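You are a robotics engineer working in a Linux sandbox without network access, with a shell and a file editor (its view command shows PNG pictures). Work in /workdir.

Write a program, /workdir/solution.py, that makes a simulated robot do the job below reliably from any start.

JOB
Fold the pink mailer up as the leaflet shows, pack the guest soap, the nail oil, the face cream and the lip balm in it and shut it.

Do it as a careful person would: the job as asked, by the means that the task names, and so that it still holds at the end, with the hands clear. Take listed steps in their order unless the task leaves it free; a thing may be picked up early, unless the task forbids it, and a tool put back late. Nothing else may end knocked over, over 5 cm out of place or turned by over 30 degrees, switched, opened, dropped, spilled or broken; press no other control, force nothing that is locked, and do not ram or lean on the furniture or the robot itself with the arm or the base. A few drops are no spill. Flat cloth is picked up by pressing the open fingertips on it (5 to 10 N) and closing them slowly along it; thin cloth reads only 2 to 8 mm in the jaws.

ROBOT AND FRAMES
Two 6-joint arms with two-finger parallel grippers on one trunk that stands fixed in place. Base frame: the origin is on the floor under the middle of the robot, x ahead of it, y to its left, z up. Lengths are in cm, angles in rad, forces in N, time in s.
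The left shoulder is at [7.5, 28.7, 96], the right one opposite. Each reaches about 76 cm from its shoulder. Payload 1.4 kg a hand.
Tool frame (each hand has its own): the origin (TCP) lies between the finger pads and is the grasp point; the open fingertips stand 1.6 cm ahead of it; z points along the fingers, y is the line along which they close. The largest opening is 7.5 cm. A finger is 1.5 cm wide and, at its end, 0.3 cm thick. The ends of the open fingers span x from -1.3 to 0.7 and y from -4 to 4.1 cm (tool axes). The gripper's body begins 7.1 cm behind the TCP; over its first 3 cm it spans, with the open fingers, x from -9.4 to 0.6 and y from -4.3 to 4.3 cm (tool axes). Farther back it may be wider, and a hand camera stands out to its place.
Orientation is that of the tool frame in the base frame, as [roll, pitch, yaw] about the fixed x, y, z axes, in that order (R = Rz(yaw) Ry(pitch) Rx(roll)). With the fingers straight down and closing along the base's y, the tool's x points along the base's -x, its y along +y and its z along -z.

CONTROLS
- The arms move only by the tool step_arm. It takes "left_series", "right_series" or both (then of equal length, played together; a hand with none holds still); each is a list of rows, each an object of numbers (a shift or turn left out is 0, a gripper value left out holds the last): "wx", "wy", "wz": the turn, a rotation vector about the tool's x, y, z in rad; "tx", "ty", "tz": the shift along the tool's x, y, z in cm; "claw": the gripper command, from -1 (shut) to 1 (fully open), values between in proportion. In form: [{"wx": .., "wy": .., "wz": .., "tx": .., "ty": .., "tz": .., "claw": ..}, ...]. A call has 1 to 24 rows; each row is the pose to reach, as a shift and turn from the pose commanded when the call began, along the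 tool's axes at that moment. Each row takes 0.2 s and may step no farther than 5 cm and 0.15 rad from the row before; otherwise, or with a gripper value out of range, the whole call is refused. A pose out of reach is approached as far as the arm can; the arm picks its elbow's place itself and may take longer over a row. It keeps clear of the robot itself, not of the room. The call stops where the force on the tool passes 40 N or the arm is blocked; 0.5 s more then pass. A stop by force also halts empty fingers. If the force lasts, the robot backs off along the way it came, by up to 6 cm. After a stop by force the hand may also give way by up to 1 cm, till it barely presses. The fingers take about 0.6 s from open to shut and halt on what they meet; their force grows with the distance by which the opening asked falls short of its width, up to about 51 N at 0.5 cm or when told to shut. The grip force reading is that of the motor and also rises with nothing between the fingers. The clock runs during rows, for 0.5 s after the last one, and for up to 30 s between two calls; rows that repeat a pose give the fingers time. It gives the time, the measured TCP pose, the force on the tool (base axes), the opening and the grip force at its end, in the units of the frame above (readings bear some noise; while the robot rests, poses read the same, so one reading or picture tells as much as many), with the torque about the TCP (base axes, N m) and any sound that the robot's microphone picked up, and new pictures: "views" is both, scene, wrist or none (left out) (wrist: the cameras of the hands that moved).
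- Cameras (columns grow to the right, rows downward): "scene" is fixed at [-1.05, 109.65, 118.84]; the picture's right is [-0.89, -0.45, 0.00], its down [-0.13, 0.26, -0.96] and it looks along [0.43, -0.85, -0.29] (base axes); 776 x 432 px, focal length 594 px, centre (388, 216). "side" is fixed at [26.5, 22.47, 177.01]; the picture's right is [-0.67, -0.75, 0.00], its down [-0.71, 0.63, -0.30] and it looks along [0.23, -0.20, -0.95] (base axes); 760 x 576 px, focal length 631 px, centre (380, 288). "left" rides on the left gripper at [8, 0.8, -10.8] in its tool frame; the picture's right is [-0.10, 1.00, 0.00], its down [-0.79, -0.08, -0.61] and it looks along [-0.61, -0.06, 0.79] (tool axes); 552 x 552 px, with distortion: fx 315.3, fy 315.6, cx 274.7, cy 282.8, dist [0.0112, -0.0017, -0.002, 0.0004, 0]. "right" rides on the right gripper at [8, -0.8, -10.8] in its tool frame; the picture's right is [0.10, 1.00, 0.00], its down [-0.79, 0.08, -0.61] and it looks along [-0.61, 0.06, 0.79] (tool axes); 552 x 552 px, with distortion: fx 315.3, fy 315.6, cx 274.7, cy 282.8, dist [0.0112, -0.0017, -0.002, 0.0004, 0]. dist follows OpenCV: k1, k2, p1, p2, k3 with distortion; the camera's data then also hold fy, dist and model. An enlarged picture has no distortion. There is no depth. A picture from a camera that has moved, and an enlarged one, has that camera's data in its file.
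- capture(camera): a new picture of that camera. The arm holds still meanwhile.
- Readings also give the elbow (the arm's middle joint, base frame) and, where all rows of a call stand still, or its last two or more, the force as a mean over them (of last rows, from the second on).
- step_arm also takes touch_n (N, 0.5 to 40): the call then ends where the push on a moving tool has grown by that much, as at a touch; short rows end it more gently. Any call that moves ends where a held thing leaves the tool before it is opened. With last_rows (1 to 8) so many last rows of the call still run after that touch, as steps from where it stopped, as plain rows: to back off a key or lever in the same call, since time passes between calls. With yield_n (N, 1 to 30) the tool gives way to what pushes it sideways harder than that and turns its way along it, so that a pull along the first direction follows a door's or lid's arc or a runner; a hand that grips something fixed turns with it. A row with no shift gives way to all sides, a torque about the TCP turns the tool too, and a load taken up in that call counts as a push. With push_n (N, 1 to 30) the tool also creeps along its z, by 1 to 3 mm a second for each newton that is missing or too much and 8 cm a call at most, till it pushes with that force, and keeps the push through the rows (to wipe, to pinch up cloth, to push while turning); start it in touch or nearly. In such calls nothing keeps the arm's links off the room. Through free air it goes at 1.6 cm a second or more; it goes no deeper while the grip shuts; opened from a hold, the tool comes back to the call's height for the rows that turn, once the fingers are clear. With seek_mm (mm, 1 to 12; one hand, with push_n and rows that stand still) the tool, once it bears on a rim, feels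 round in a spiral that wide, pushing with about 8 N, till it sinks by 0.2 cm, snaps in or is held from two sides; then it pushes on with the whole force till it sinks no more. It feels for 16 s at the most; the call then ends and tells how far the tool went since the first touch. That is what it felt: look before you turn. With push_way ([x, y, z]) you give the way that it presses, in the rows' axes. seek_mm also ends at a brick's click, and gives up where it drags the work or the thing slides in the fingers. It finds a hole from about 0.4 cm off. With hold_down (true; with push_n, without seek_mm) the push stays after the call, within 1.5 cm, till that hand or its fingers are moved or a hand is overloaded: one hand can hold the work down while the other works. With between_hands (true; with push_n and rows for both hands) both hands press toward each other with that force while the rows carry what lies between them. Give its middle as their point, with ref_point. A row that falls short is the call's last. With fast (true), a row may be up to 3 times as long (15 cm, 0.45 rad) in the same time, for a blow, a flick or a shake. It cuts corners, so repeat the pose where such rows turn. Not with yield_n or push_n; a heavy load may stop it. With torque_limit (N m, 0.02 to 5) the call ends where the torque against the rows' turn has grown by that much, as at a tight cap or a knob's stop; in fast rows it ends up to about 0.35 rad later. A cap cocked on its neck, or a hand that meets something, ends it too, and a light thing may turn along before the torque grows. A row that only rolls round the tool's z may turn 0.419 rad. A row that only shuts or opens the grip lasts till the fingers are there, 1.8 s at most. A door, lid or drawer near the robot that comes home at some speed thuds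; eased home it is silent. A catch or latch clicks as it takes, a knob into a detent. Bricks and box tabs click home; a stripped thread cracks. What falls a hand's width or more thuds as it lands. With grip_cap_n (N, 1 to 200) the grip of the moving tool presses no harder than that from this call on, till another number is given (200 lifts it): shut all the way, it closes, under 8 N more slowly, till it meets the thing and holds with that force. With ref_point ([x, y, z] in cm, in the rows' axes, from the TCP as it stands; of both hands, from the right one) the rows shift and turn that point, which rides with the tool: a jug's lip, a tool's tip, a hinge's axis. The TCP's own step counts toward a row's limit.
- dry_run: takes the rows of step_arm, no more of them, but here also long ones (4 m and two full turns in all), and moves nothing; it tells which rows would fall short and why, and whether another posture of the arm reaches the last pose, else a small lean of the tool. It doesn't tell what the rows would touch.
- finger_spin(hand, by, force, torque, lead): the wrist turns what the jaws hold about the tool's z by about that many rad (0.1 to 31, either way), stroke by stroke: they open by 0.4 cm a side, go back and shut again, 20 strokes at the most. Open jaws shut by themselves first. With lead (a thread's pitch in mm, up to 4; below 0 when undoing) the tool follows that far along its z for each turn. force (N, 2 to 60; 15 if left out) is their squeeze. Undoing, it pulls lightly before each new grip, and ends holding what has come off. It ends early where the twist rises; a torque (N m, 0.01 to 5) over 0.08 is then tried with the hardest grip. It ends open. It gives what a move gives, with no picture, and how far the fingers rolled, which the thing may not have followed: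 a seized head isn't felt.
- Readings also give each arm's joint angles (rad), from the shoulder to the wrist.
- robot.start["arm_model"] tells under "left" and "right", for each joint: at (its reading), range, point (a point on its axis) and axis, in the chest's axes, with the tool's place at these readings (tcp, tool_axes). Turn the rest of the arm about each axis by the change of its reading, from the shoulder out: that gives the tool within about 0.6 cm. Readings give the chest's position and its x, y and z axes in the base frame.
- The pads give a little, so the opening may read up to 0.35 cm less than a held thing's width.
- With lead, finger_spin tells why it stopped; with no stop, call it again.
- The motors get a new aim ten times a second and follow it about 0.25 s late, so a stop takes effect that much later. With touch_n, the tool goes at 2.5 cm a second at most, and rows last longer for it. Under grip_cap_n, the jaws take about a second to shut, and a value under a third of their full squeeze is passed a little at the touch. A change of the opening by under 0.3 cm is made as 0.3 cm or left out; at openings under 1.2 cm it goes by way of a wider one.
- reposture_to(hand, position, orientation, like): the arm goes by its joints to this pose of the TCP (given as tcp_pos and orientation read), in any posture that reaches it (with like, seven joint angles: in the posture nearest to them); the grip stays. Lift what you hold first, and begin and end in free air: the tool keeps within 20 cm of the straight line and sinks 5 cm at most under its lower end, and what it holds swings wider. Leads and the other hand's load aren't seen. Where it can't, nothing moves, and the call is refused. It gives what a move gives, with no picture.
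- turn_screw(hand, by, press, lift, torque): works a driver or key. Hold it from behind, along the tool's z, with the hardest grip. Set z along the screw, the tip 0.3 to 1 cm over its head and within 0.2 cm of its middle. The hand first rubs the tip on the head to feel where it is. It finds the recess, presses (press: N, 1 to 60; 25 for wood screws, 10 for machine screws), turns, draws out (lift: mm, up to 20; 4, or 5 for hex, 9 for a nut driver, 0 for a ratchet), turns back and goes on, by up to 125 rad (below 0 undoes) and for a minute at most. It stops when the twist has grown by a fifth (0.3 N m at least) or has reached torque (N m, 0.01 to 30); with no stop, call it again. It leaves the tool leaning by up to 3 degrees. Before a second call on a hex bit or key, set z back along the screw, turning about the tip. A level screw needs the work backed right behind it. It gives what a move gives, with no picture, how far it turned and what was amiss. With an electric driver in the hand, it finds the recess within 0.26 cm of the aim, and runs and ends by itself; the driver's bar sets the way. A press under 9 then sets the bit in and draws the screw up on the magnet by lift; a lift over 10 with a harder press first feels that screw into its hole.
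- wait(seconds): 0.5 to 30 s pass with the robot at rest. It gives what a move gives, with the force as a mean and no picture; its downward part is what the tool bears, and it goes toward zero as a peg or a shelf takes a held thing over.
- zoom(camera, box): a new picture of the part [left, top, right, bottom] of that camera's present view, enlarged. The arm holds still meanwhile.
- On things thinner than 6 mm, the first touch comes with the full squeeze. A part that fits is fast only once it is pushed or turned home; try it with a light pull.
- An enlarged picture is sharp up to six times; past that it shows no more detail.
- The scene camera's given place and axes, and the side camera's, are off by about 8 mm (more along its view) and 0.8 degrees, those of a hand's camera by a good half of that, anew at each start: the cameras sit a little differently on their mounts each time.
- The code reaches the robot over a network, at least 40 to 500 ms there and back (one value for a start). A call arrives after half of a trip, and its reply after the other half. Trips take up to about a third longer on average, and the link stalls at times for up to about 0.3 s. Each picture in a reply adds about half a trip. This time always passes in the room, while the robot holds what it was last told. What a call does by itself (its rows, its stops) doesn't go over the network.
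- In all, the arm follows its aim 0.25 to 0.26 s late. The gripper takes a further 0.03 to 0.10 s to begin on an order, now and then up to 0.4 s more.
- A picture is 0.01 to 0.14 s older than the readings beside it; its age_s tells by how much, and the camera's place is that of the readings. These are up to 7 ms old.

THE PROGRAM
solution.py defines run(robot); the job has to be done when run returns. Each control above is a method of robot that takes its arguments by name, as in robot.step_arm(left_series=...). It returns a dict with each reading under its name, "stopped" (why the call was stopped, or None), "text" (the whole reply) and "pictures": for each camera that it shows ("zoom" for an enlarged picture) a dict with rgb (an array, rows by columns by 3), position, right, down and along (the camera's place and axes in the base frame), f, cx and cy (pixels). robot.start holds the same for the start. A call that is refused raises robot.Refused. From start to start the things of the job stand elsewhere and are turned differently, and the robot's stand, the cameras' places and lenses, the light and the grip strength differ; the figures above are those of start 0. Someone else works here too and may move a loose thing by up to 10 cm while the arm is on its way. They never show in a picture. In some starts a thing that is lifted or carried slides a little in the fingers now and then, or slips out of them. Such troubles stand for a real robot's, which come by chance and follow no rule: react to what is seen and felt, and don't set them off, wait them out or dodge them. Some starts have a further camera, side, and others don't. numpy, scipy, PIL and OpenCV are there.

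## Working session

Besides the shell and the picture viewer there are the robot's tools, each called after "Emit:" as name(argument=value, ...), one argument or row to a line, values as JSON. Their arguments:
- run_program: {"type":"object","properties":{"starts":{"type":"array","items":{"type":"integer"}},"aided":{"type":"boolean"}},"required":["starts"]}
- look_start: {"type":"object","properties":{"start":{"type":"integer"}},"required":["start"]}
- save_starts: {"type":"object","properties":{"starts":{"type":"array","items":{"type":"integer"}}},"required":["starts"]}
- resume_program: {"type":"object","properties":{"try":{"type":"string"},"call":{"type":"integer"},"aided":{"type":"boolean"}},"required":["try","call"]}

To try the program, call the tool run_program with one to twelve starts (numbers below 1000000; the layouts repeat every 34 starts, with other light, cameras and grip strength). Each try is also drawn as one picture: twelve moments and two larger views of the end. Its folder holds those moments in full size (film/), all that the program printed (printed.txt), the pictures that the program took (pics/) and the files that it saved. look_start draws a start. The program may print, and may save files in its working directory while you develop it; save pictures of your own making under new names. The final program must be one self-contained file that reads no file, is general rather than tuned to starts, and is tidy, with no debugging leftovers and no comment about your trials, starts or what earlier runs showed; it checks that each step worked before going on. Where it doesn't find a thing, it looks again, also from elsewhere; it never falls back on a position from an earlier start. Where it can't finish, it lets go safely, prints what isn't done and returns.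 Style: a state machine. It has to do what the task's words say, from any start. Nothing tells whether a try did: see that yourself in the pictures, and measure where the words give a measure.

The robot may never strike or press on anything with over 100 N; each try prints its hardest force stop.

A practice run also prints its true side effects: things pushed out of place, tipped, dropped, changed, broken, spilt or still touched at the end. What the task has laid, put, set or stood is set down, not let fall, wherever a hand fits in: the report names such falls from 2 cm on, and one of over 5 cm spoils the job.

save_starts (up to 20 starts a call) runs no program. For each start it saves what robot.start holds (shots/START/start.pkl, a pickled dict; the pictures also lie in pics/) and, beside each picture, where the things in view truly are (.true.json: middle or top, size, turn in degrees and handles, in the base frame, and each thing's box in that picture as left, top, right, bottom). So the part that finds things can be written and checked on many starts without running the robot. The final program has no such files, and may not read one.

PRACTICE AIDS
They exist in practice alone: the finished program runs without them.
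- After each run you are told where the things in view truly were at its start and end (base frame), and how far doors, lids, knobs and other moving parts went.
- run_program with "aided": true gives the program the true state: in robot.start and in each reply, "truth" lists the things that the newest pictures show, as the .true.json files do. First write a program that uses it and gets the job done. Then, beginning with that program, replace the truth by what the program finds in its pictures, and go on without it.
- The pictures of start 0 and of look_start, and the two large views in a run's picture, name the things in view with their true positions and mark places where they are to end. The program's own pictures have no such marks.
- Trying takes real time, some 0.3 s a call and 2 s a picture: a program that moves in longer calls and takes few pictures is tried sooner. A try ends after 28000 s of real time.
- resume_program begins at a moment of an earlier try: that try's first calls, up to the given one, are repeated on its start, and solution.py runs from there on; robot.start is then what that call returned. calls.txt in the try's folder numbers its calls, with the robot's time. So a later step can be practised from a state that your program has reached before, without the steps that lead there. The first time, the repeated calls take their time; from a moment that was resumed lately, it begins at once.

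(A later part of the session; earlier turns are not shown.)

Emit:
run_program(
  starts=[703138,46940,917450,466959,503506,458226,624863,473163,6448,868331],
)

```text
start 703138: the program ran to its end; ended at 1886 s after 611 calls; force stops 0; side effects: none; picture: runs/085_start703138/film.png
truly, at the start (base frame, cm): pink mailer middle [33.6, 25.7, 74.1], turned -81.0 degrees; guest soap middle [31.3, -7.9, 75.6], turned 0.0 degrees; pink mailer inside top [34.0, 25.8, 74.3], turned -81.0 degrees; nail oil middle [39.7, -17.9, 75.8], turned 0.0 degrees; face cream middle [40.0, -7.9, 75.9], turned 0.0 degrees; lip balm middle [31.0, -17.9, 75.4], turned 0.0 degrees; gift goods board middle [35.5, -12.9, 74.3], turned 0.0 degrees; pink mailer right inner wall middle [36.6, 7.3, 74.1], turned to 0.0 degrees (shut 90.0, open 0.0); pink mailer right front ear middle [27.1, 13.0, 74.1], turned to -0.0 degrees (shut 90.0, open 0.0); pink mailer right outer wall middle [35.5, 13.6, 74.1], turned to -0.0 degrees (shut 90.0, open 0.0); pink mailer right wall top middle [36.1, 10.4, 74.1], turned to 0.0 degrees (shut 90.0, open 0.0); pink mailer front wall middle [25.2, 24.4, 74.1], turned to 0.0 degrees (shut 90.0, open 0.0); pink mailer right back ear middle [43.7, 15.7, 74.1], turned to 0.0 degrees (shut 90.0, open 0.0); pink mailer back wall middle [42.1, 27.1, 74.1], turned to -0.0 degrees (shut 90.0, open 0.0); pink mailer left front ear middle [23.5, 35.7, 74.1], turned to -0.0 degrees (shut 90.0, open 0.0); pink mailer left outer wall middle [31.7, 37.8, 74.1], turned to -0.0 degrees (shut 90.0, open 0.0)
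truly, at the end (base frame, cm): pink mailer middle [37.4, 10.1, 74.1], turned -45.0 degrees; guest soap middle [38.9, 11.4, 75.3], turned 133.0 degrees; nail oil middle [36.7, 9.2, 75.5], turned 134.0 degrees; face cream middle [42.0, 7.6, 75.6], turned 86.0 degrees; lip balm middle [35.0, 14.5, 75.1], turned 27.0 degrees; gift goods board middle [35.5, -12.9, 74.3], turned 0.0 degrees; pink mailer left wall top middle [31.1, 16.5, 80.0], turned to 88.5 degrees (shut 90.0, open 0.0); pink mailer left back ear middle [33.3, 18.7, 76.9], turned to 89.5 degrees (shut 90.0, open 0.0); pink mailer left outer wall middle [30.8, 16.7, 77.1], turned to 89.5 degrees (shut 90.0, open 0.0); pink mailer left lid wing middle [31.7, 16.0, 77.6], turned to 88.9 degrees (shut 90.0, open 0.0); pink mailer left inner wall middle [31.3, 16.2, 77.1], turned to 90.8 degrees (shut 90.0, open 0.0); pink mailer left front ear middle [28.8, 14.2, 76.9], turned to 89.5 degrees (shut 90.0, open 0.0)
truly, parts that move: pink mailer right inner wall turns from 90 (shut) to 0 (open) degrees: 0 at the start, 0 to 110.5 on the way, 85.7 at the end; pink mailer right front ear turns from 90 (shut) to 0 (open) degrees: -0 at the start, -0 to 145.4 on the way, 89.5 at the end; pink mailer right outer wall turns from 90 (shut) to 0 (open) degrees: -0 at the start, -0 to 90.4 on the way, 89.5 at the end; pink mailer right wall top turns from 90 (shut) to 0 (open) degrees: 0 at the start, -0.1 to 97.6 on the way, 93.6 at the end; pink mailer front wall turns from 90 (shut) to 0 (open) degrees: 0 at the start, -0.5 to 133.2 on the way, 89.4 at the end; pink mailer right back ear turns from 90 (shut) to 0 (open) degrees: 0 at the start, -2.1 to 141.9 on the way, 89.5 at the end; pink mailer back wall turns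 from 90 (shut) to 0 (open) degrees: -0 at the start, -0 to 91.3 on the way, 91 at the end; pink mailer left front ear turns from 90 (shut) to 0 (open) degrees: -0 at the start, -0 to 140.5 on the way, 89.5 at the end
The mailer is folded, packed and shut.

start 46940: the program ran to its end; ended at 2639 s after 850 calls; force stops 1, the hardest at 40 N; side effects: none; picture: runs/085_start46940/film.png
truly, at the start (base frame, cm): pink mailer middle [43.2, 31.1, 74.1], turned -92.0 degrees; guest soap middle [56.4, -8.7, 75.6], turned -173.0 degrees; pink mailer inside top [43.6, 31.1, 74.3], turned -92.0 degrees; nail oil middle [46.8, 0.2, 75.8], turned -173.0 degrees; face cream middle [47.7, -9.8, 75.9], turned -173.0 degrees; lip balm middle [55.4, 1.3, 75.4], turned -173.0 degrees; pink mailer right front ear middle [34.3, 20.0, 74.1], turned to -0.0 degrees (shut 90.0, open 0.0); pink mailer front wall middle [34.6, 31.5, 74.1], turned to 0.0 degrees (shut 90.0, open 0.0); pink mailer right outer wall middle [42.7, 18.9, 74.1], turned to -0.0 degrees (shut 90.0, open 0.0); pink mailer right wall top middle [42.5, 15.7, 74.1], turned to 0.0 degrees (shut 90.0, open 0.0); pink mailer right inner wall middle [42.4, 12.5, 74.1], turned to 0.0 degrees (shut 90.0, open 0.0); pink mailer right back ear middle [51.1, 19.3, 74.1], turned to 0.0 degrees (shut 90.0, open 0.0); pink mailer left front ear middle [35.2, 42.9, 74.1], turned to -0.0 degrees (shut 90.0, open 0.0); pink mailer back wall middle [51.7, 30.8, 74.1], turned to -0.0 degrees (shut 90.0, open 0.0); pink mailer left outer wall middle [43.6, 43.4, 74.1], turned to -0.0 degrees (shut 90.0, open 0.0); pink mailer left wall top middle [43.8, 46.6, 74.1], turned to 0.0 degrees (shut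 90.0, open 0.0)
truly, at the end (base frame, cm): pink mailer middle [40.1, 19.4, 74.1], turned -24.0 degrees; guest soap middle [40.5, 21.3, 75.3], turned -32.0 degrees; nail oil middle [39.3, 18.0, 75.5], turned -24.0 degrees; face cream middle [46.2, 18.5, 76.1], turned -121.0 degrees; lip balm middle [35.4, 22.7, 75.1], turned -57.0 degrees; pink mailer left wall top middle [31.9, 23.2, 79.9], turned to 94.6 degrees (shut 90.0, open 0.0); pink mailer left back ear middle [33.2, 26.0, 76.9], turned to 89.5 degrees (shut 90.0, open 0.0); pink mailer left outer wall middle [31.6, 23.3, 77.1], turned to 89.5 degrees (shut 90.0, open 0.0); pink mailer left lid wing middle [32.6, 22.9, 77.6], turned to 90.1 degrees (shut 90.0, open 0.0); pink mailer left inner wall middle [32.2, 23.0, 77.0], turned to 84.7 degrees (shut 90.0, open 0.0); pink mailer left front ear middle [30.6, 20.3, 76.9], turned to 89.5 degrees (shut 90.0, open 0.0); pink mailer back wall middle [42.4, 24.5, 77.1], turned to 91.0 degrees (shut 90.0, open 0.0); pink mailer lid middle [40.1, 19.5, 79.7], turned to 91.4 degrees (shut 90.0, open 0.0)
truly, parts that move: pink mailer right front ear turns from 90 (shut) to 0 (open) degrees: -0 at the start, -1.9 to 143 on the way, 89.5 at the end; pink mailer front wall turns from 90 (shut) to 0 (open) degrees: 0 at the start, -1.6 to 135.9 on the way, 89.3 at the end; pink mailer right outer wall turns from 90 (shut) to 0 (open) degrees: -0 at the start, -1.3 to 90.5 on the way, 89.5 at the end; pink mailer right wall top turns from 90 (shut) to 0 (open) degrees: 0 at the start, -0.2 to 98.1 on the way, 93.6 at the end; pink mailer right inner wall turns from 90 (shut) to 0 (open) degrees: 0 at the start, -0.3 to 119.4 on the way, 85.7 at the end; pink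 mailer right back ear turns from 90 (shut) to 0 (open) degrees: 0 at the start, -3.3 to 140.3 on the way, 89.5 at the end; pink mailer left front ear turns from 90 (shut) to 0 (open) degrees: -0 at the start, -1.8 to 144.7 on the way, 89.5 at the end; pink mailer back wall turns from 90 (shut) to 0 (open) degrees: -0 at the start, -0 to 136.8 on the way, 91 at the end
The mailer is folded, packed and shut.

start 917450: the program ran to its end; ended at 2049 s after 633 calls; force stops 0; side effects: none; picture: runs/085_start917450/film.png
truly, at the start (base frame, cm): pink mailer middle [49.4, 33.6, 74.1], turned -77.0 degrees; guest soap middle [67.1, -10.3, 75.6], turned -109.0 degrees; pink mailer inside top [49.7, 33.7, 74.3], turned -77.0 degrees; nail oil middle [54.9, -15.0, 75.8], turned -109.0 degrees; face cream middle [64.3, -18.5, 75.9], turned -109.0 degrees; lip balm middle [57.7, -6.8, 75.4], turned -109.0 degrees; pink mailer right front ear middle [43.8, 20.5, 74.1], turned to -0.0 degrees (shut 90.0, open 0.0); pink mailer front wall middle [41.0, 31.7, 74.1], turned to 0.0 degrees (shut 90.0, open 0.0); pink mailer right outer wall middle [52.1, 21.7, 74.1], turned to -0.0 degrees (shut 90.0, open 0.0); pink mailer right wall top middle [52.9, 18.5, 74.1], turned to 0.0 degrees (shut 90.0, open 0.0); pink mailer right inner wall middle [53.6, 15.5, 74.1], turned to 0.0 degrees (shut 90.0, open 0.0); pink mailer left front ear middle [38.6, 42.9, 74.1], turned to -0.0 degrees (shut 90.0, open 0.0); pink mailer right back ear middle [60.2, 24.4, 74.1], turned to 0.0 degrees (shut 90.0, open 0.0); pink mailer left outer wall middle [46.6, 45.6, 74.1], turned to -0.0 degrees (shut 90.0, open 0.0); pink mailer back wall middle [57.7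, 35.6, 74.1], turned to -0.0 degrees (shut 90.0, open 0.0); pink mailer left wall top middle [45.8, 48.7, 74.1], turned to 0.0 degrees (shut 90.0, open 0.0)
truly, at the end (base frame, cm): pink mailer middle [50.7, 12.8, 74.1], turned -13.0 degrees; guest soap middle [49.9, 10.8, 75.3], turned -9.0 degrees; pink mailer inside top [50.8, 13.2, 74.3], turned -13.0 degrees; nail oil middle [51.2, 16.0, 75.5], turned -11.0 degrees; face cream middle [45.5, 14.8, 75.6], turned 56.0 degrees; lip balm middle [56.1, 13.0, 75.1], turned 11.0 degrees; pink mailer left wall top middle [41.9, 14.8, 79.9], turned to 92.6 degrees (shut 90.0, open 0.0); pink mailer left back ear middle [42.6, 17.8, 76.9], turned to 89.5 degrees (shut 90.0, open 0.0)
truly, parts that move: pink mailer right front ear turns from 90 (shut) to 0 (open) degrees: -0 at the start, -2.9 to 146.2 on the way, 89.5 at the end; pink mailer front wall turns from 90 (shut) to 0 (open) degrees: 0 at the start, -1.4 to 136.8 on the way, 89.4 at the end; pink mailer right outer wall turns from 90 (shut) to 0 (open) degrees: -0 at the start, -0 to 90.4 on the way, 89.5 at the end; pink mailer right wall top turns from 90 (shut) to 0 (open) degrees: 0 at the start, -0.1 to 99.6 on the way, 92.9 at the end; pink mailer right inner wall turns from 90 (shut) to 0 (open) degrees: 0 at the start, 0 to 106.5 on the way, 86.4 at the end; pink mailer left front ear turns from 90 (shut) to 0 (open) degrees: -0 at the start, -2.9 to 144 on the way, 89.5 at the end; pink mailer right back ear turns from 90 (shut) to 0 (open) degrees: 0 at the start, -3.5 to 143.4 on the way, 89.5 at the end; pink mailer left outer wall turns from 90 (shut) to 0 (open) degrees: -0 at the start, -0 to 90.5 on the way, 89.5 at the end
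The mailer is folded, packed and shut.

start 466959: the program ran to its end; ended at 2011 s after 611 calls; force stops 0; side effects: none; picture: runs/085_start466959/film.png
truly, at the start (base frame, cm): pink mailer middle [46.2, 23.2, 74.1], turned -82.0 degrees; guest soap middle [63.4, -19.7, 75.6], turned 161.0 degrees; pink mailer inside top [46.6, 23.2, 74.3], turned -82.0 degrees; nail oil middle [58.7, -7.5, 75.8], turned 161.0 degrees; face cream middle [55.2, -16.9, 75.9], turned 161.0 degrees; lip balm middle [67.0, -10.4, 75.4], turned 161.0 degrees; pink mailer right front ear middle [39.4, 10.7, 74.1], turned to -0.0 degrees (shut 90.0, open 0.0); pink mailer front wall middle [37.7, 22.0, 74.1], turned to 0.0 degrees (shut 90.0, open 0.0); pink mailer right outer wall middle [47.8, 11.0, 74.1], turned to -0.0 degrees (shut 90.0, open 0.0); pink mailer right wall top middle [48.3, 7.8, 74.1], turned to 0.0 degrees (shut 90.0, open 0.0); pink mailer right inner wall middle [48.7, 4.7, 74.1], turned to 0.0 degrees (shut 90.0, open 0.0); pink mailer left front ear middle [36.3, 33.4, 74.1], turned to -0.0 degrees (shut 90.0, open 0.0); pink mailer right back ear middle [56.1, 12.9, 74.1], turned to 0.0 degrees (shut 90.0, open 0.0); pink mailer back wall middle [54.6, 24.3, 74.1], turned to -0.0 degrees (shut 90.0, open 0.0); pink mailer left outer wall middle [44.5, 35.3, 74.1], turned to -0.0 degrees (shut 90.0, open 0.0); pink mailer left wall top middle [44.1, 38.5, 74.1], turned to 0.0 degrees (shut 90.0, open 0.0)
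truly, at the end (base frame, cm): pink mailer middle [42.3, 3.8, 74.1], turned -42.0 degrees; guest soap middle [43.9, 5.2, 75.3], turned 136.0 degrees; pink mailer inside top [42.6, 4.1, 74.3], turned -42.0 degrees; nail oil middle [41.4, 2.4, 75.5], turned 139.0 degrees; face cream middle [39.2, 8.5, 75.6], turned -98.0 degrees; lip balm middle [47.0, 1.4, 75.1], turned 36.0 degrees
truly, parts that move: pink mailer right front ear turns from 90 (shut) to 0 (open) degrees: -0 at the start, -7.3 to 144.1 on the way, 89.5 at the end; pink mailer front wall turns from 90 (shut) to 0 (open) degrees: 0 at the start, -1.1 to 139.9 on the way, 89.4 at the end; pink mailer right outer wall turns from 90 (shut) to 0 (open) degrees: -0 at the start, -0.1 to 90.5 on the way, 89.5 at the end; pink mailer right wall top turns from 90 (shut) to 0 (open) degrees: 0 at the start, -0.3 to 98.1 on the way, 93.4 at the end; pink mailer right inner wall turns from 90 (shut) to 0 (open) degrees: 0 at the start, 0 to 121.5 on the way, 85.9 at the end; pink mailer left front ear turns from 90 (shut) to 0 (open) degrees: -0 at the start, -7.3 to 142 on the way, 89.5 at the end; pink mailer right back ear turns from 90 (shut) to 0 (open) degrees: 0 at the start, -2.6 to 140.4 on the way, 89.5 at the end; pink mailer back wall turns from 90 (shut) to 0 (open) degrees: -0 at the start, -0 to 91.3 on the way, 91 at the end
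The mailer is folded, packed and shut.

start 503506: the program ran to its end; ended at 1829 s after 609 calls; force stops 0; side effects: none; picture: runs/085_start503506/film.png
truly, at the start (base frame, cm): pink mailer middle [38.8, 15.2, 74.1], turned -89.0 degrees; guest soap middle [48.0, -21.3, 75.6], turned 52.0 degrees; pink mailer inside top [39.2, 15.3, 74.3], turned -89.0 degrees; nail oil middle [61.1, -20.9, 75.8], turned 52.0 degrees; face cream middle [53.5, -14.5, 75.9], turned 52.0 degrees; lip balm middle [55.7, -27.7, 75.4], turned 52.0 degrees; pink mailer front wall middle [30.3, 15.1, 74.1], turned to 0.0 degrees (shut 90.0, open 0.0); pink mailer right front ear middle [30.6, 3.6, 74.1], turned to -0.0 degrees (shut 90.0, open 0.0); pink mailer right outer wall middle [39.0, 3.0, 74.1], turned to -0.0 degrees (shut 90.0, open 0.0); pink mailer right wall top middle [39.1, -0.2, 74.1], turned to 0.0 degrees (shut 90.0, open 0.0); gift goods board middle [54.6, -21.1, 74.3], turned 52.0 degrees; pink mailer right inner wall middle [39.2, -3.4, 74.1], turned to 0.0 degrees (shut 90.0, open 0.0); pink mailer left front ear middle [30.2, 26.6, 74.1], turned to -0.0 degrees (shut 90.0, open 0.0); pink mailer back wall middle [47.4, 15.4, 74.1], turned to -0.0 degrees (shut 90.0, open 0.0); pink mailer right back ear middle [47.4, 3.9, 74.1], turned to 0.0 degrees (shut 90.0, open 0.0); pink mailer left outer wall middle [38.6, 27.5, 74.1], turned to -0.0 degrees (shut 90.0, open 0.0)
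truly, at the end (base frame, cm): pink mailer middle [37.6, 4.2, 74.1], turned -68.0 degrees; guest soap middle [39.6, 4.9, 75.3], turned 110.0 degrees; nail oil middle [36.2, 3.6, 75.5], turned 111.0 degrees; lip balm middle [36.1, 10.5, 75.1], turned -112.0 degrees; pink mailer right wall top middle [40.9, -4.1, 79.9], turned to 92.7 degrees (shut 90.0, open 0.0); pink mailer right front ear middle [37.9, -5.3, 77.0], turned to 89.5 degrees (shut 90.0, open 0.0); gift goods board middle [54.6, -21.1, 74.3], turned 52.0 degrees; pink mailer left wall top middle [34.2, 12.6, 79.9], turned to 94.5 degrees (shut 90.0, open 0.0); pink mailer right outer wall middle [41.0, -4.4, 77.1], turned to 89.5 degrees (shut 90.0, open 0.0); pink mailer right lid wing middle [40.6, -3.4, 77.6], turned to 88.9 degrees (shut 90.0, open 0.0); pink mailer right inner wall middle [40.7, -3.8, 77.1], turned to 86.5 degrees (shut 90.0, open 0.0)
truly, parts that move: pink mailer front wall turns from 90 (shut) to 0 (open) degrees: 0 at the start, -0.7 to 135.8 on the way, 89.1 at the end; pink mailer right front ear turns from 90 (shut) to 0 (open) degrees: -0 at the start, -1.8 to 147.8 on the way, 89.5 at the end; pink mailer right outer wall turns from 90 (shut) to 0 (open) degrees: -0 at the start, -0 to 90.5 on the way, 89.5 at the end; pink mailer right wall top turns from 90 (shut) to 0 (open) degrees: 0 at the start, 0 to 99.6 on the way, 92.7 at the end; pink mailer right inner wall turns from 90 (shut) to 0 (open) degrees: 0 at the start, 0 to 99.9 on the way, 86.5 at the end; pink mailer left front ear turns from 90 (shut) to 0 (open) degrees: -0 at the start, -1.8 to 143.7 on the way, 89.5 at the end; pink mailer back wall turns from 90 (shut) to 0 (open) degrees: -0 at the start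, -0 to 91.3 on the way, 91.3 at the end; pink mailer right back ear turns from 90 (shut) to 0 (open) degrees: 0 at the start, -1.3 to 141.4 on the way, 89.5 at the end
The mailer is folded, packed and shut.

start 458226: the program ran to its end; ended at 1687 s after 551 calls; force stops 0; side effects: none; picture: runs/085_start458226/film.png
truly, at the start (base frame, cm): pink mailer middle [48.7, 15.2, 74.1], turned -16.0 degrees; guest soap middle [60.9, -20.1, 75.6], turned -123.0 degrees; pink mailer inside top [48.8, 15.6, 74.3], turned -16.0 degrees; nail oil middle [47.9, -21.7, 75.8], turned -123.0 degrees; face cream middle [56.1, -27.4, 75.9], turned -123.0 degrees; lip balm middle [52.7, -14.4, 75.4], turned -123.0 degrees; pink mailer left front ear middle [35.3, 10.4, 74.1], turned to -0.0 degrees (shut 90.0, open 0.0); pink mailer left wall top middle [33.9, 19.6, 74.1], turned to 0.0 degrees (shut 90.0, open 0.0); pink mailer left outer wall middle [37.0, 18.7, 74.1], turned to -0.0 degrees (shut 90.0, open 0.0); pink mailer left inner wall middle [30.8, 20.5, 74.1], turned to 0.0 degrees (shut 90.0, open 0.0); pink mailer front wall middle [46.3, 7.0, 74.1], turned to 0.0 degrees (shut 90.0, open 0.0); pink mailer left back ear middle [40.1, 26.5, 74.1], turned to 0.0 degrees (shut 90.0, open 0.0); pink mailer back wall middle [51.1, 23.4, 74.1], turned to -0.0 degrees (shut 90.0, open 0.0); pink mailer right front ear middle [57.4, 3.9, 74.1], turned to -0.0 degrees (shut 90.0, open 0.0); pink mailer left lid wing middle [43.6, 34.5, 74.1], turned to 0.0 degrees (shut 90.0, open 0.0); pink mailer right outer wall middle [60.5, 11.7, 74.1], turned to -0.0 degrees (shut 90.0, open 0.0)
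truly, at the end (base frame, cm): pink mailer middle [37.2, 1.2, 74.1], turned -66.0 degrees; guest soap middle [38.6, 1.4, 75.3], turned -66.0 degrees; nail oil middle [35.7, 0.4, 75.5], turned -64.0 degrees; face cream middle [40.2, -3.4, 75.6], turned 12.0 degrees; lip balm middle [35.4, 6.3, 75.1], turned -71.0 degrees; pink mailer right wall top middle [40.9, -7.1, 79.9], turned to 92.8 degrees (shut 90.0, open 0.0); pink mailer right front ear middle [37.9, -8.4, 76.9], turned to 89.5 degrees (shut 90.0, open 0.0); pink mailer right outer wall middle [41.0, -7.4, 77.1], turned to 89.5 degrees (shut 90.0, open 0.0); pink mailer right lid wing middle [40.6, -6.4, 77.6], turned to 88.9 degrees (shut 90.0, open 0.0); pink mailer right inner wall middle [40.7, -6.7, 77.1], turned to 86.5 degrees (shut 90.0, open 0.0); gift goods board middle [54.4, -20.9, 74.3], turned -123.0 degrees; pink mailer right back ear middle [43.7, -5.8, 76.9], turned to 89.5 degrees (shut 90.0, open 0.0); pink mailer front wall middle [32.0, -1.2, 77.0], turned to 89.4 degrees (shut 90.0, open 0.0); pink mailer tuck flap middle [32.3, -1.0, 76.9], turned to 88.1 degrees (shut 90.0, open 0.0)
truly, parts that move: pink mailer left front ear turns from 90 (shut) to 0 (open) degrees: -0 at the start, -2 to 145.1 on the way, 89.5 at the end; pink mailer left wall top turns from 90 (shut) to 0 (open) degrees: 0 at the start, 0 to 94 on the way, 92.9 at the end; pink mailer left outer wall turns from 90 (shut) to 0 (open) degrees: -0 at the start, -0 to 90.4 on the way, 89.5 at the end; pink mailer left inner wall turns from 90 (shut) to 0 (open) degrees: 0 at the start, 0 to 114.6 on the way, 86.4 at the end; pink mailer front wall turns from 90 (shut) to 0 (open) degrees: 0 at the start, -1 to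 136 on the way, 89.4 at the end; pink mailer left back ear turns from 90 (shut) to 0 (open) degrees: 0 at the start, -1 to 142.2 on the way, 89.5 at the end; pink mailer back wall turns from 90 (shut) to 0 (open) degrees: -0 at the start, -0 to 91.3 on the way, 90.9 at the end; pink mailer right front ear turns from 90 (shut) to 0 (open) degrees: -0 at the start, -2.1 to 146.7 on the way, 89.5 at the end
The mailer is folded, packed and shut.

start 624863: the program ran to its end; ended at 1741 s after 604 calls; force stops 0; side effects: none; picture: runs/085_start624863/film.png
truly, at the start (base frame, cm): pink mailer middle [49.3, 16.5, 74.1], turned -82.0 degrees; guest soap middle [48.6, -25.7, 75.6], turned -115.0 degrees; pink mailer inside top [49.7, 16.5, 74.3], turned -82.0 degrees; nail oil middle [35.9, -29.1, 75.8], turned -115.0 degrees; face cream middle [44.9, -33.6, 75.9], turned -115.0 degrees; lip balm middle [39.6, -21.3, 75.4], turned -115.0 degrees; gift goods board middle [42.3, -27.4, 74.3], turned -115.0 degrees; pink mailer front wall middle [40.9, 15.3, 74.1], turned to 0.0 degrees (shut 90.0, open 0.0); pink mailer right front ear middle [42.6, 3.9, 74.1], turned to -0.0 degrees (shut 90.0, open 0.0); pink mailer left front ear middle [39.3, 26.6, 74.1], turned to -0.0 degrees (shut 90.0, open 0.0); pink mailer right outer wall middle [51.0, 4.4, 74.1], turned to -0.0 degrees (shut 90.0, open 0.0); pink mailer right wall top middle [51.5, 1.2, 74.1], turned to 0.0 degrees (shut 90.0, open 0.0); pink mailer right inner wall middle [52.0, -2.0, 74.1], turned to 0.0 degrees (shut 90.0, open 0.0); pink mailer left outer wall middle [47.6, 28.6, 74.1], turned to -0.0 degrees (shut 90.0, open 0.0); pink mailer left wall top middle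 [47.1, 31.8, 74.1], turned to 0.0 degrees (shut 90.0, open 0.0); pink mailer back wall middle [57.8, 17.7, 74.1], turned to -0.0 degrees (shut 90.0, open 0.0)
truly, at the end (base frame, cm): pink mailer middle [45.7, 0.5, 74.1], turned -27.0 degrees; guest soap middle [46.7, 2.2, 75.3], turned -20.0 degrees; nail oil middle [45.3, -1.1, 75.5], turned -27.0 degrees; face cream middle [40.7, 3.6, 75.6], turned 38.0 degrees; lip balm middle [50.5, -1.3, 75.1], turned 12.0 degrees; gift goods board middle [42.3, -27.4, 74.3], turned -115.0 degrees; pink mailer tuck flap middle [43.3, -4.3, 77.4], turned to 90.7 degrees (shut 90.0, open 0.0); pink mailer front wall middle [43.1, -4.6, 77.0], turned to 89.4 degrees (shut 90.0, open 0.0)
truly, parts that move: pink mailer front wall turns from 90 (shut) to 0 (open) degrees: 0 at the start, -1.9 to 134.5 on the way, 89.4 at the end; pink mailer right front ear turns from 90 (shut) to 0 (open) degrees: -0 at the start, -0.6 to 146.2 on the way, 89.5 at the end; pink mailer left front ear turns from 90 (shut) to 0 (open) degrees: -0 at the start, -0.6 to 152.3 on the way, 89.5 at the end; pink mailer right outer wall turns from 90 (shut) to 0 (open) degrees: -0 at the start, -0.2 to 90.5 on the way, 89.5 at the end; pink mailer right wall top turns from 90 (shut) to 0 (open) degrees: 0 at the start, -0.1 to 98.3 on the way, 92.6 at the end; pink mailer right inner wall turns from 90 (shut) to 0 (open) degrees: 0 at the start, 0 to 120.1 on the way, 86.7 at the end; pink mailer left outer wall turns from 90 (shut) to 0 (open) degrees: -0 at the start, -0 to 90.4 on the way, 89.5 at the end; pink mailer left wall top turns from 90 (shut) to 0 (open) degrees: 0 at the start, -0.1 to 95 on the way, 93.5 at the end
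The mailer is folded, packed and shut.

start 473163: the program ran to its end; ended at 1733 s after 601 calls; force stops 0; side effects: none; picture: runs/085_start473163/film.png
truly, at the start (base frame, cm): pink mailer middle [38.1, 25.3, 74.1], turned -101.0 degrees; guest soap middle [43.5, -22.6, 75.6], turned 123.0 degrees; pink mailer inside top [38.5, 25.2, 74.3], turned -101.0 degrees; nail oil middle [47.4, -10.1, 75.8], turned 123.0 degrees; face cream middle [38.8, -15.3, 75.9], turned 123.0 degrees; lip balm middle [52.1, -17.4, 75.4], turned 123.0 degrees; pink mailer right front ear middle [27.6, 15.6, 74.1], turned to -0.0 degrees (shut 90.0, open 0.0); pink mailer right wall top middle [35.1, 10.1, 74.1], turned to 0.0 degrees (shut 90.0, open 0.0); pink mailer right inner wall middle [34.5, 6.9, 74.1], turned to 0.0 degrees (shut 90.0, open 0.0); pink mailer right outer wall middle [35.7, 13.2, 74.1], turned to -0.0 degrees (shut 90.0, open 0.0); pink mailer front wall middle [29.7, 26.9, 74.1], turned to 0.0 degrees (shut 90.0, open 0.0); pink mailer right back ear middle [44.2, 12.4, 74.1], turned to 0.0 degrees (shut 90.0, open 0.0); pink mailer back wall middle [46.5, 23.6, 74.1], turned to -0.0 degrees (shut 90.0, open 0.0); pink mailer right lid wing middle [52.8, 11.9, 74.1], turned to 0.0 degrees (shut 90.0, open 0.0); pink mailer left front ear middle [32.0, 38.1, 74.1], turned to -0.0 degrees (shut 90.0, open 0.0); gift goods board middle [45.5, -16.4, 74.3], turned 123.0 degrees
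truly, at the end (base frame, cm): pink mailer middle [36.9, 5.1, 74.1], turned -52.0 degrees; guest soap middle [39.2, 6.7, 75.3], turned 130.0 degrees; nail oil middle [35.8, 4.0, 75.5], turned 130.0 degrees; face cream middle [34.6, 9.8, 75.6], turned -150.0 degrees; lip balm middle [40.9, 1.9, 75.1], turned -168.0 degrees; gift goods board middle [45.5, -16.4, 74.3], turned 123.0 degrees; pink mailer left wall top middle [31.3, 12.2, 79.9], turned to 94.6 degrees (shut 90.0, open 0.0); pink mailer right wall top middle [42.5, -2.0, 79.9], turned to 92.8 degrees (shut 90.0, open 0.0); pink mailer left back ear middle [33.8, 14.1, 76.9], turned to 89.5 degrees (shut 90.0, open 0.0)
truly, parts that move: pink mailer right front ear turns from 90 (shut) to 0 (open) degrees: -0 at the start, -1.2 to 145.5 on the way, 89.5 at the end; pink mailer right wall top turns from 90 (shut) to 0 (open) degrees: 0 at the start, -0.2 to 98.1 on the way, 92.8 at the end; pink mailer right inner wall turns from 90 (shut) to 0 (open) degrees: 0 at the start, -0.1 to 122.6 on the way, 86.5 at the end; pink mailer right outer wall turns from 90 (shut) to 0 (open) degrees: -0 at the start, -0 to 90.5 on the way, 89.5 at the end; pink mailer front wall turns from 90 (shut) to 0 (open) degrees: 0 at the start, -4.4 to 135.2 on the way, 89.2 at the end; pink mailer right back ear turns from 90 (shut) to 0 (open) degrees: 0 at the start, -2.5 to 140 on the way, 89.5 at the end; pink mailer back wall turns from 90 (shut) to 0 (open) degrees: -0 at the start, -0 to 91.3 on the way, 91.3 at the end; pink mailer right lid wing turns from 90 (shut) to 0 (open) degrees: 0 at the start, 0 to 155.6 on the way, 92 at the end
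The mailer is folded, packed and shut.

start 6448: the program ran to its end; ended at 1775 s after 603 calls; force stops 0; side effects: none; picture: runs/085_start6448/film.png
truly, at the start (base frame, cm): pink mailer middle [47.2, 32.9, 74.1], turned -180.0 degrees; guest soap middle [48.6, -6.2, 75.6], turned -81.0 degrees; pink mailer inside top [47.2, 32.5, 74.3], turned -180.0 degrees; nail oil middle [40.0, -16.1, 75.8], turned -81.0 degrees; face cream middle [50.0, -14.8, 75.9], turned -81.0 degrees; lip balm middle [38.7, -7.5, 75.4], turned -81.0 degrees; pink mailer right back ear middle [35.7, 24.4, 74.1], turned to 0.0 degrees (shut 90.0, open 0.0); pink mailer right outer wall middle [34.9, 32.9, 74.1], turned to -0.0 degrees (shut 90.0, open 0.0); pink mailer right wall top middle [31.7, 32.9, 74.1], turned to 0.0 degrees (shut 90.0, open 0.0); pink mailer right inner wall middle [28.5, 32.9, 74.1], turned to 0.0 degrees (shut 90.0, open 0.0); pink mailer right lid wing middle [36.9, 15.8, 74.1], turned to 0.0 degrees (shut 90.0, open 0.0); pink mailer back wall middle [47.2, 24.3, 74.1], turned to -0.0 degrees (shut 90.0, open 0.0); pink mailer right front ear middle [35.7, 41.3, 74.1], turned to -0.0 degrees (shut 90.0, open 0.0); pink mailer lid middle [47.2, 15.9, 74.1], turned to -0.0 degrees (shut 90.0, open 0.0); pink mailer front wall middle [47.2, 41.4, 74.1], turned to 0.0 degrees (shut 90.0, open 0.0); pink mailer tuck flap middle [47.2, 7.9, 74.1], turned to -0.0 degrees (shut 90.0, open 0.0)
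truly, at the end (base frame, cm): pink mailer middle [38.6, 12.4, 74.1], turned -44.0 degrees; guest soap middle [38.2, 11.5, 75.3], turned -43.0 degrees; pink mailer inside top [38.9, 12.7, 74.3], turned -44.0 degrees; nail oil middle [40.6, 14.2, 75.5], turned -45.0 degrees; face cream middle [43.2, 9.4, 75.6], turned 110.0 degrees; lip balm middle [35.2, 16.5, 75.1], turned 78.0 degrees; pink mailer left wall top middle [32.1, 18.7, 79.9], turned to 93.9 degrees (shut 90.0, open 0.0); pink mailer left back ear middle [34.3, 20.9, 76.9], turned to 89.5 degrees (shut 90.0, open 0.0); pink mailer left outer wall middle [31.9, 18.9, 77.1], turned to 89.5 degrees (shut 90.0, open 0.0); pink mailer left lid wing middle [32.7, 18.1, 77.6], turned to 88.9 degrees (shut 90.0, open 0.0); pink mailer left inner wall middle [32.4, 18.4, 77.1], turned to 85.4 degrees (shut 90.0, open 0.0); pink mailer left front ear middle [29.9, 16.4, 77.0], turned to 89.5 degrees (shut 90.0, open 0.0); gift goods board middle [44.3, -11.2, 74.3], turned -81.0 degrees; pink mailer lid middle [38.6, 12.4, 79.7], turned to 91.1 degrees (shut 90.0, open 0.0)
truly, parts that move: pink mailer right back ear turns from 90 (shut) to 0 (open) degrees: 0 at the start, -3.4 to 141.5 on the way, 89.5 at the end; pink mailer right outer wall turns from 90 (shut) to 0 (open) degrees: -0 at the start, -0 to 90.4 on the way, 89.5 at the end; pink mailer right wall top turns from 90 (shut) to 0 (open) degrees: 0 at the start, -0.1 to 99.1 on the way, 89.1 at the end; pink mailer right inner wall turns from 90 (shut) to 0 (open) degrees: 0 at the start, 0 to 108.9 on the way, 90.2 at the end; pink mailer right lid wing turns from 90 (shut) to 0 (open) degrees: 0 at the start, 0 to 153.3 on the way, 90.8 at the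 end; pink mailer back wall turns from 90 (shut) to 0 (open) degrees: -0 at the start, -0 to 91.3 on the way, 91.3 at the end; pink mailer right front ear turns from 90 (shut) to 0 (open) degrees: -0 at the start, -0.1 to 144.5 on the way, 89.5 at the end; pink mailer lid turns from 90 (shut) to 0 (open) degrees: -0 at the start, -0 to 91.1 on the way, 91.1 at the end
The mailer is folded, packed and shut.

start 868331: the program ran to its end; ended at 1432 s after 509 calls; force stops 0; side effects: none; picture: runs/085_start868331/film.png
truly, at the start (base frame, cm): pink mailer middle [48.5, 15.6, 74.1], turned -142.0 degrees; guest soap middle [42.3, -21.0, 75.6], turned -36.0 degrees; pink mailer inside top [48.8, 15.3, 74.3], turned -142.0 degrees; nail oil middle [43.2, -34.0, 75.8], turned -36.0 degrees; face cream middle [49.3, -26.1, 75.9], turned -36.0 degrees; lip balm middle [36.2, -28.9, 75.4], turned -36.0 degrees; pink mailer right inner wall middle [33.7, 4.2, 74.1], turned to 0.0 degrees (shut 90.0, open 0.0); pink mailer right wall top middle [36.2, 6.1, 74.1], turned to 0.0 degrees (shut 90.0, open 0.0); pink mailer right front ear middle [34.3, 15.2, 74.1], turned to -0.0 degrees (shut 90.0, open 0.0); gift goods board middle [42.8, -27.5, 74.3], turned -36.0 degrees; pink mailer right outer wall middle [38.8, 8.1, 74.1], turned to -0.0 degrees (shut 90.0, open 0.0); pink mailer right back ear middle [44.6, 1.9, 74.1], turned to 0.0 degrees (shut 90.0, open 0.0); pink mailer front wall middle [43.3, 22.3, 74.1], turned to 0.0 degrees (shut 90.0, open 0.0); pink mailer right lid wing middle [50.7, -4.2, 74.1], turned to 0.0 degrees (shut 90.0, open 0.0); pink mailer back wall middle [53.7, 8.8, 74.1], turned to -0.0 degrees (shut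 90.0, open 0.0); pink mailer lid middle [58.9, 2.2, 74.1], turned to -0.0 degrees (shut 90.0, open 0.0)
truly, at the end (base frame, cm): pink mailer middle [39.1, 4.0, 74.1], turned -66.0 degrees; guest soap middle [41.2, 4.6, 75.3], turned -66.0 degrees; nail oil middle [37.7, 3.4, 75.5], turned -65.0 degrees; face cream middle [42.4, -0.3, 75.6], turned 115.0 degrees; lip balm middle [38.3, 9.4, 75.1], turned 116.0 degrees; gift goods board middle [42.8, -27.5, 74.3], turned -36.0 degrees; pink mailer right wall top middle [42.8, -4.2, 79.9], turned to 94.5 degrees (shut 90.0, open 0.0); pink mailer right front ear middle [39.9, -5.5, 77.0], turned to 89.5 degrees (shut 90.0, open 0.0); pink mailer left wall top middle [35.4, 12.2, 79.9], turned to 93.8 degrees (shut 90.0, open 0.0); pink mailer right outer wall middle [43.0, -4.5, 77.1], turned to 89.5 degrees (shut 90.0, open 0.0); pink mailer right inner wall middle [42.7, -3.9, 77.0], turned to 84.8 degrees (shut 90.0, open 0.0)
truly, parts that move: pink mailer right inner wall turns from 90 (shut) to 0 (open) degrees: 0 at the start, 0 to 110.3 on the way, 84.8 at the end; pink mailer right wall top turns from 90 (shut) to 0 (open) degrees: 0 at the start, -0.1 to 99.6 on the way, 94.5 at the end; pink mailer right front ear turns from 90 (shut) to 0 (open) degrees: -0 at the start, -0.3 to 144.5 on the way, 89.5 at the end; pink mailer right outer wall turns from 90 (shut) to 0 (open) degrees: -0 at the start, -0 to 90.4 on the way, 89.5 at the end; pink mailer right back ear turns from 90 (shut) to 0 (open) degrees: 0 at the start, -2.7 to 141.2 on the way, 89.5 at the end; pink mailer front wall turns from 90 (shut) to 0 (open) degrees: 0 at the start, 0 to 134.3 on the way, 89.1 at the end; pink mailer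 right lid wing turns from 90 (shut) to 0 (open) degrees: 0 at the start, 0 to 156.3 on the way, 92.5 at the end; pink mailer back wall turns from 90 (shut) to 0 (open) degrees: -0 at the start, -0 to 91.3 on the way, 91.3 at the end
The mailer is folded, packed and shut.
```

```bash
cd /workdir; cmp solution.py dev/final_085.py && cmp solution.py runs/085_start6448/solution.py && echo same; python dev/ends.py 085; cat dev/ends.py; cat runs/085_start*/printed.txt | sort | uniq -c
```

```text
same
"""python dev/ends.py RUN: the last two wrist pictures of each try, cropped round the box"""
import cv2,numpy as np,glob,sys,os
from scipy import ndimage
ims=[]
for d in sorted(glob.glob(f'/workdir/runs/{sys.argv[1]}_start*')):
    for f in sorted(glob.glob(d+'/pics/*.png'),key=lambda f:int(os.path.basename(f).split('_')[0]))[-2:]:
        im=cv2.imread(f); b,g,r=[cv2.blur(im[...,k].astype(float),(3,3))+2 for k in range(3)]
        lab,n=ndimage.label(ndimage.binary_opening((r/g>1.2)&(b/g>0.95)&(r>45),iterations=5)); ys,xs=np.nonzero(lab==np.bincount(lab.ravel())[1:].argmax()+1)
        s=min(max(np.ptp(xs),np.ptp(ys))+30,552); x,y=[int(np.clip((max(k)+min(k)-s)/2,0,552-s)) for k in (xs,ys)]
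        im=cv2.resize(im[y:y+s,x:x+s],(330,330),interpolation=cv2.INTER_CUBIC); cv2.putText(im,d.split('_')[-1],(3,14),0,.5,(0,255,255),1); ims.append(im)
ims+=[ims[0]*0]*(-len(ims)%4)
cv2.imwrite('/workdir/pics/sheet.png',np.vstack([np.hstack(ims[k:k+4]) for k in range(0,len(ims),4)]))
     10 The mailer is folded, packed and shut.
```

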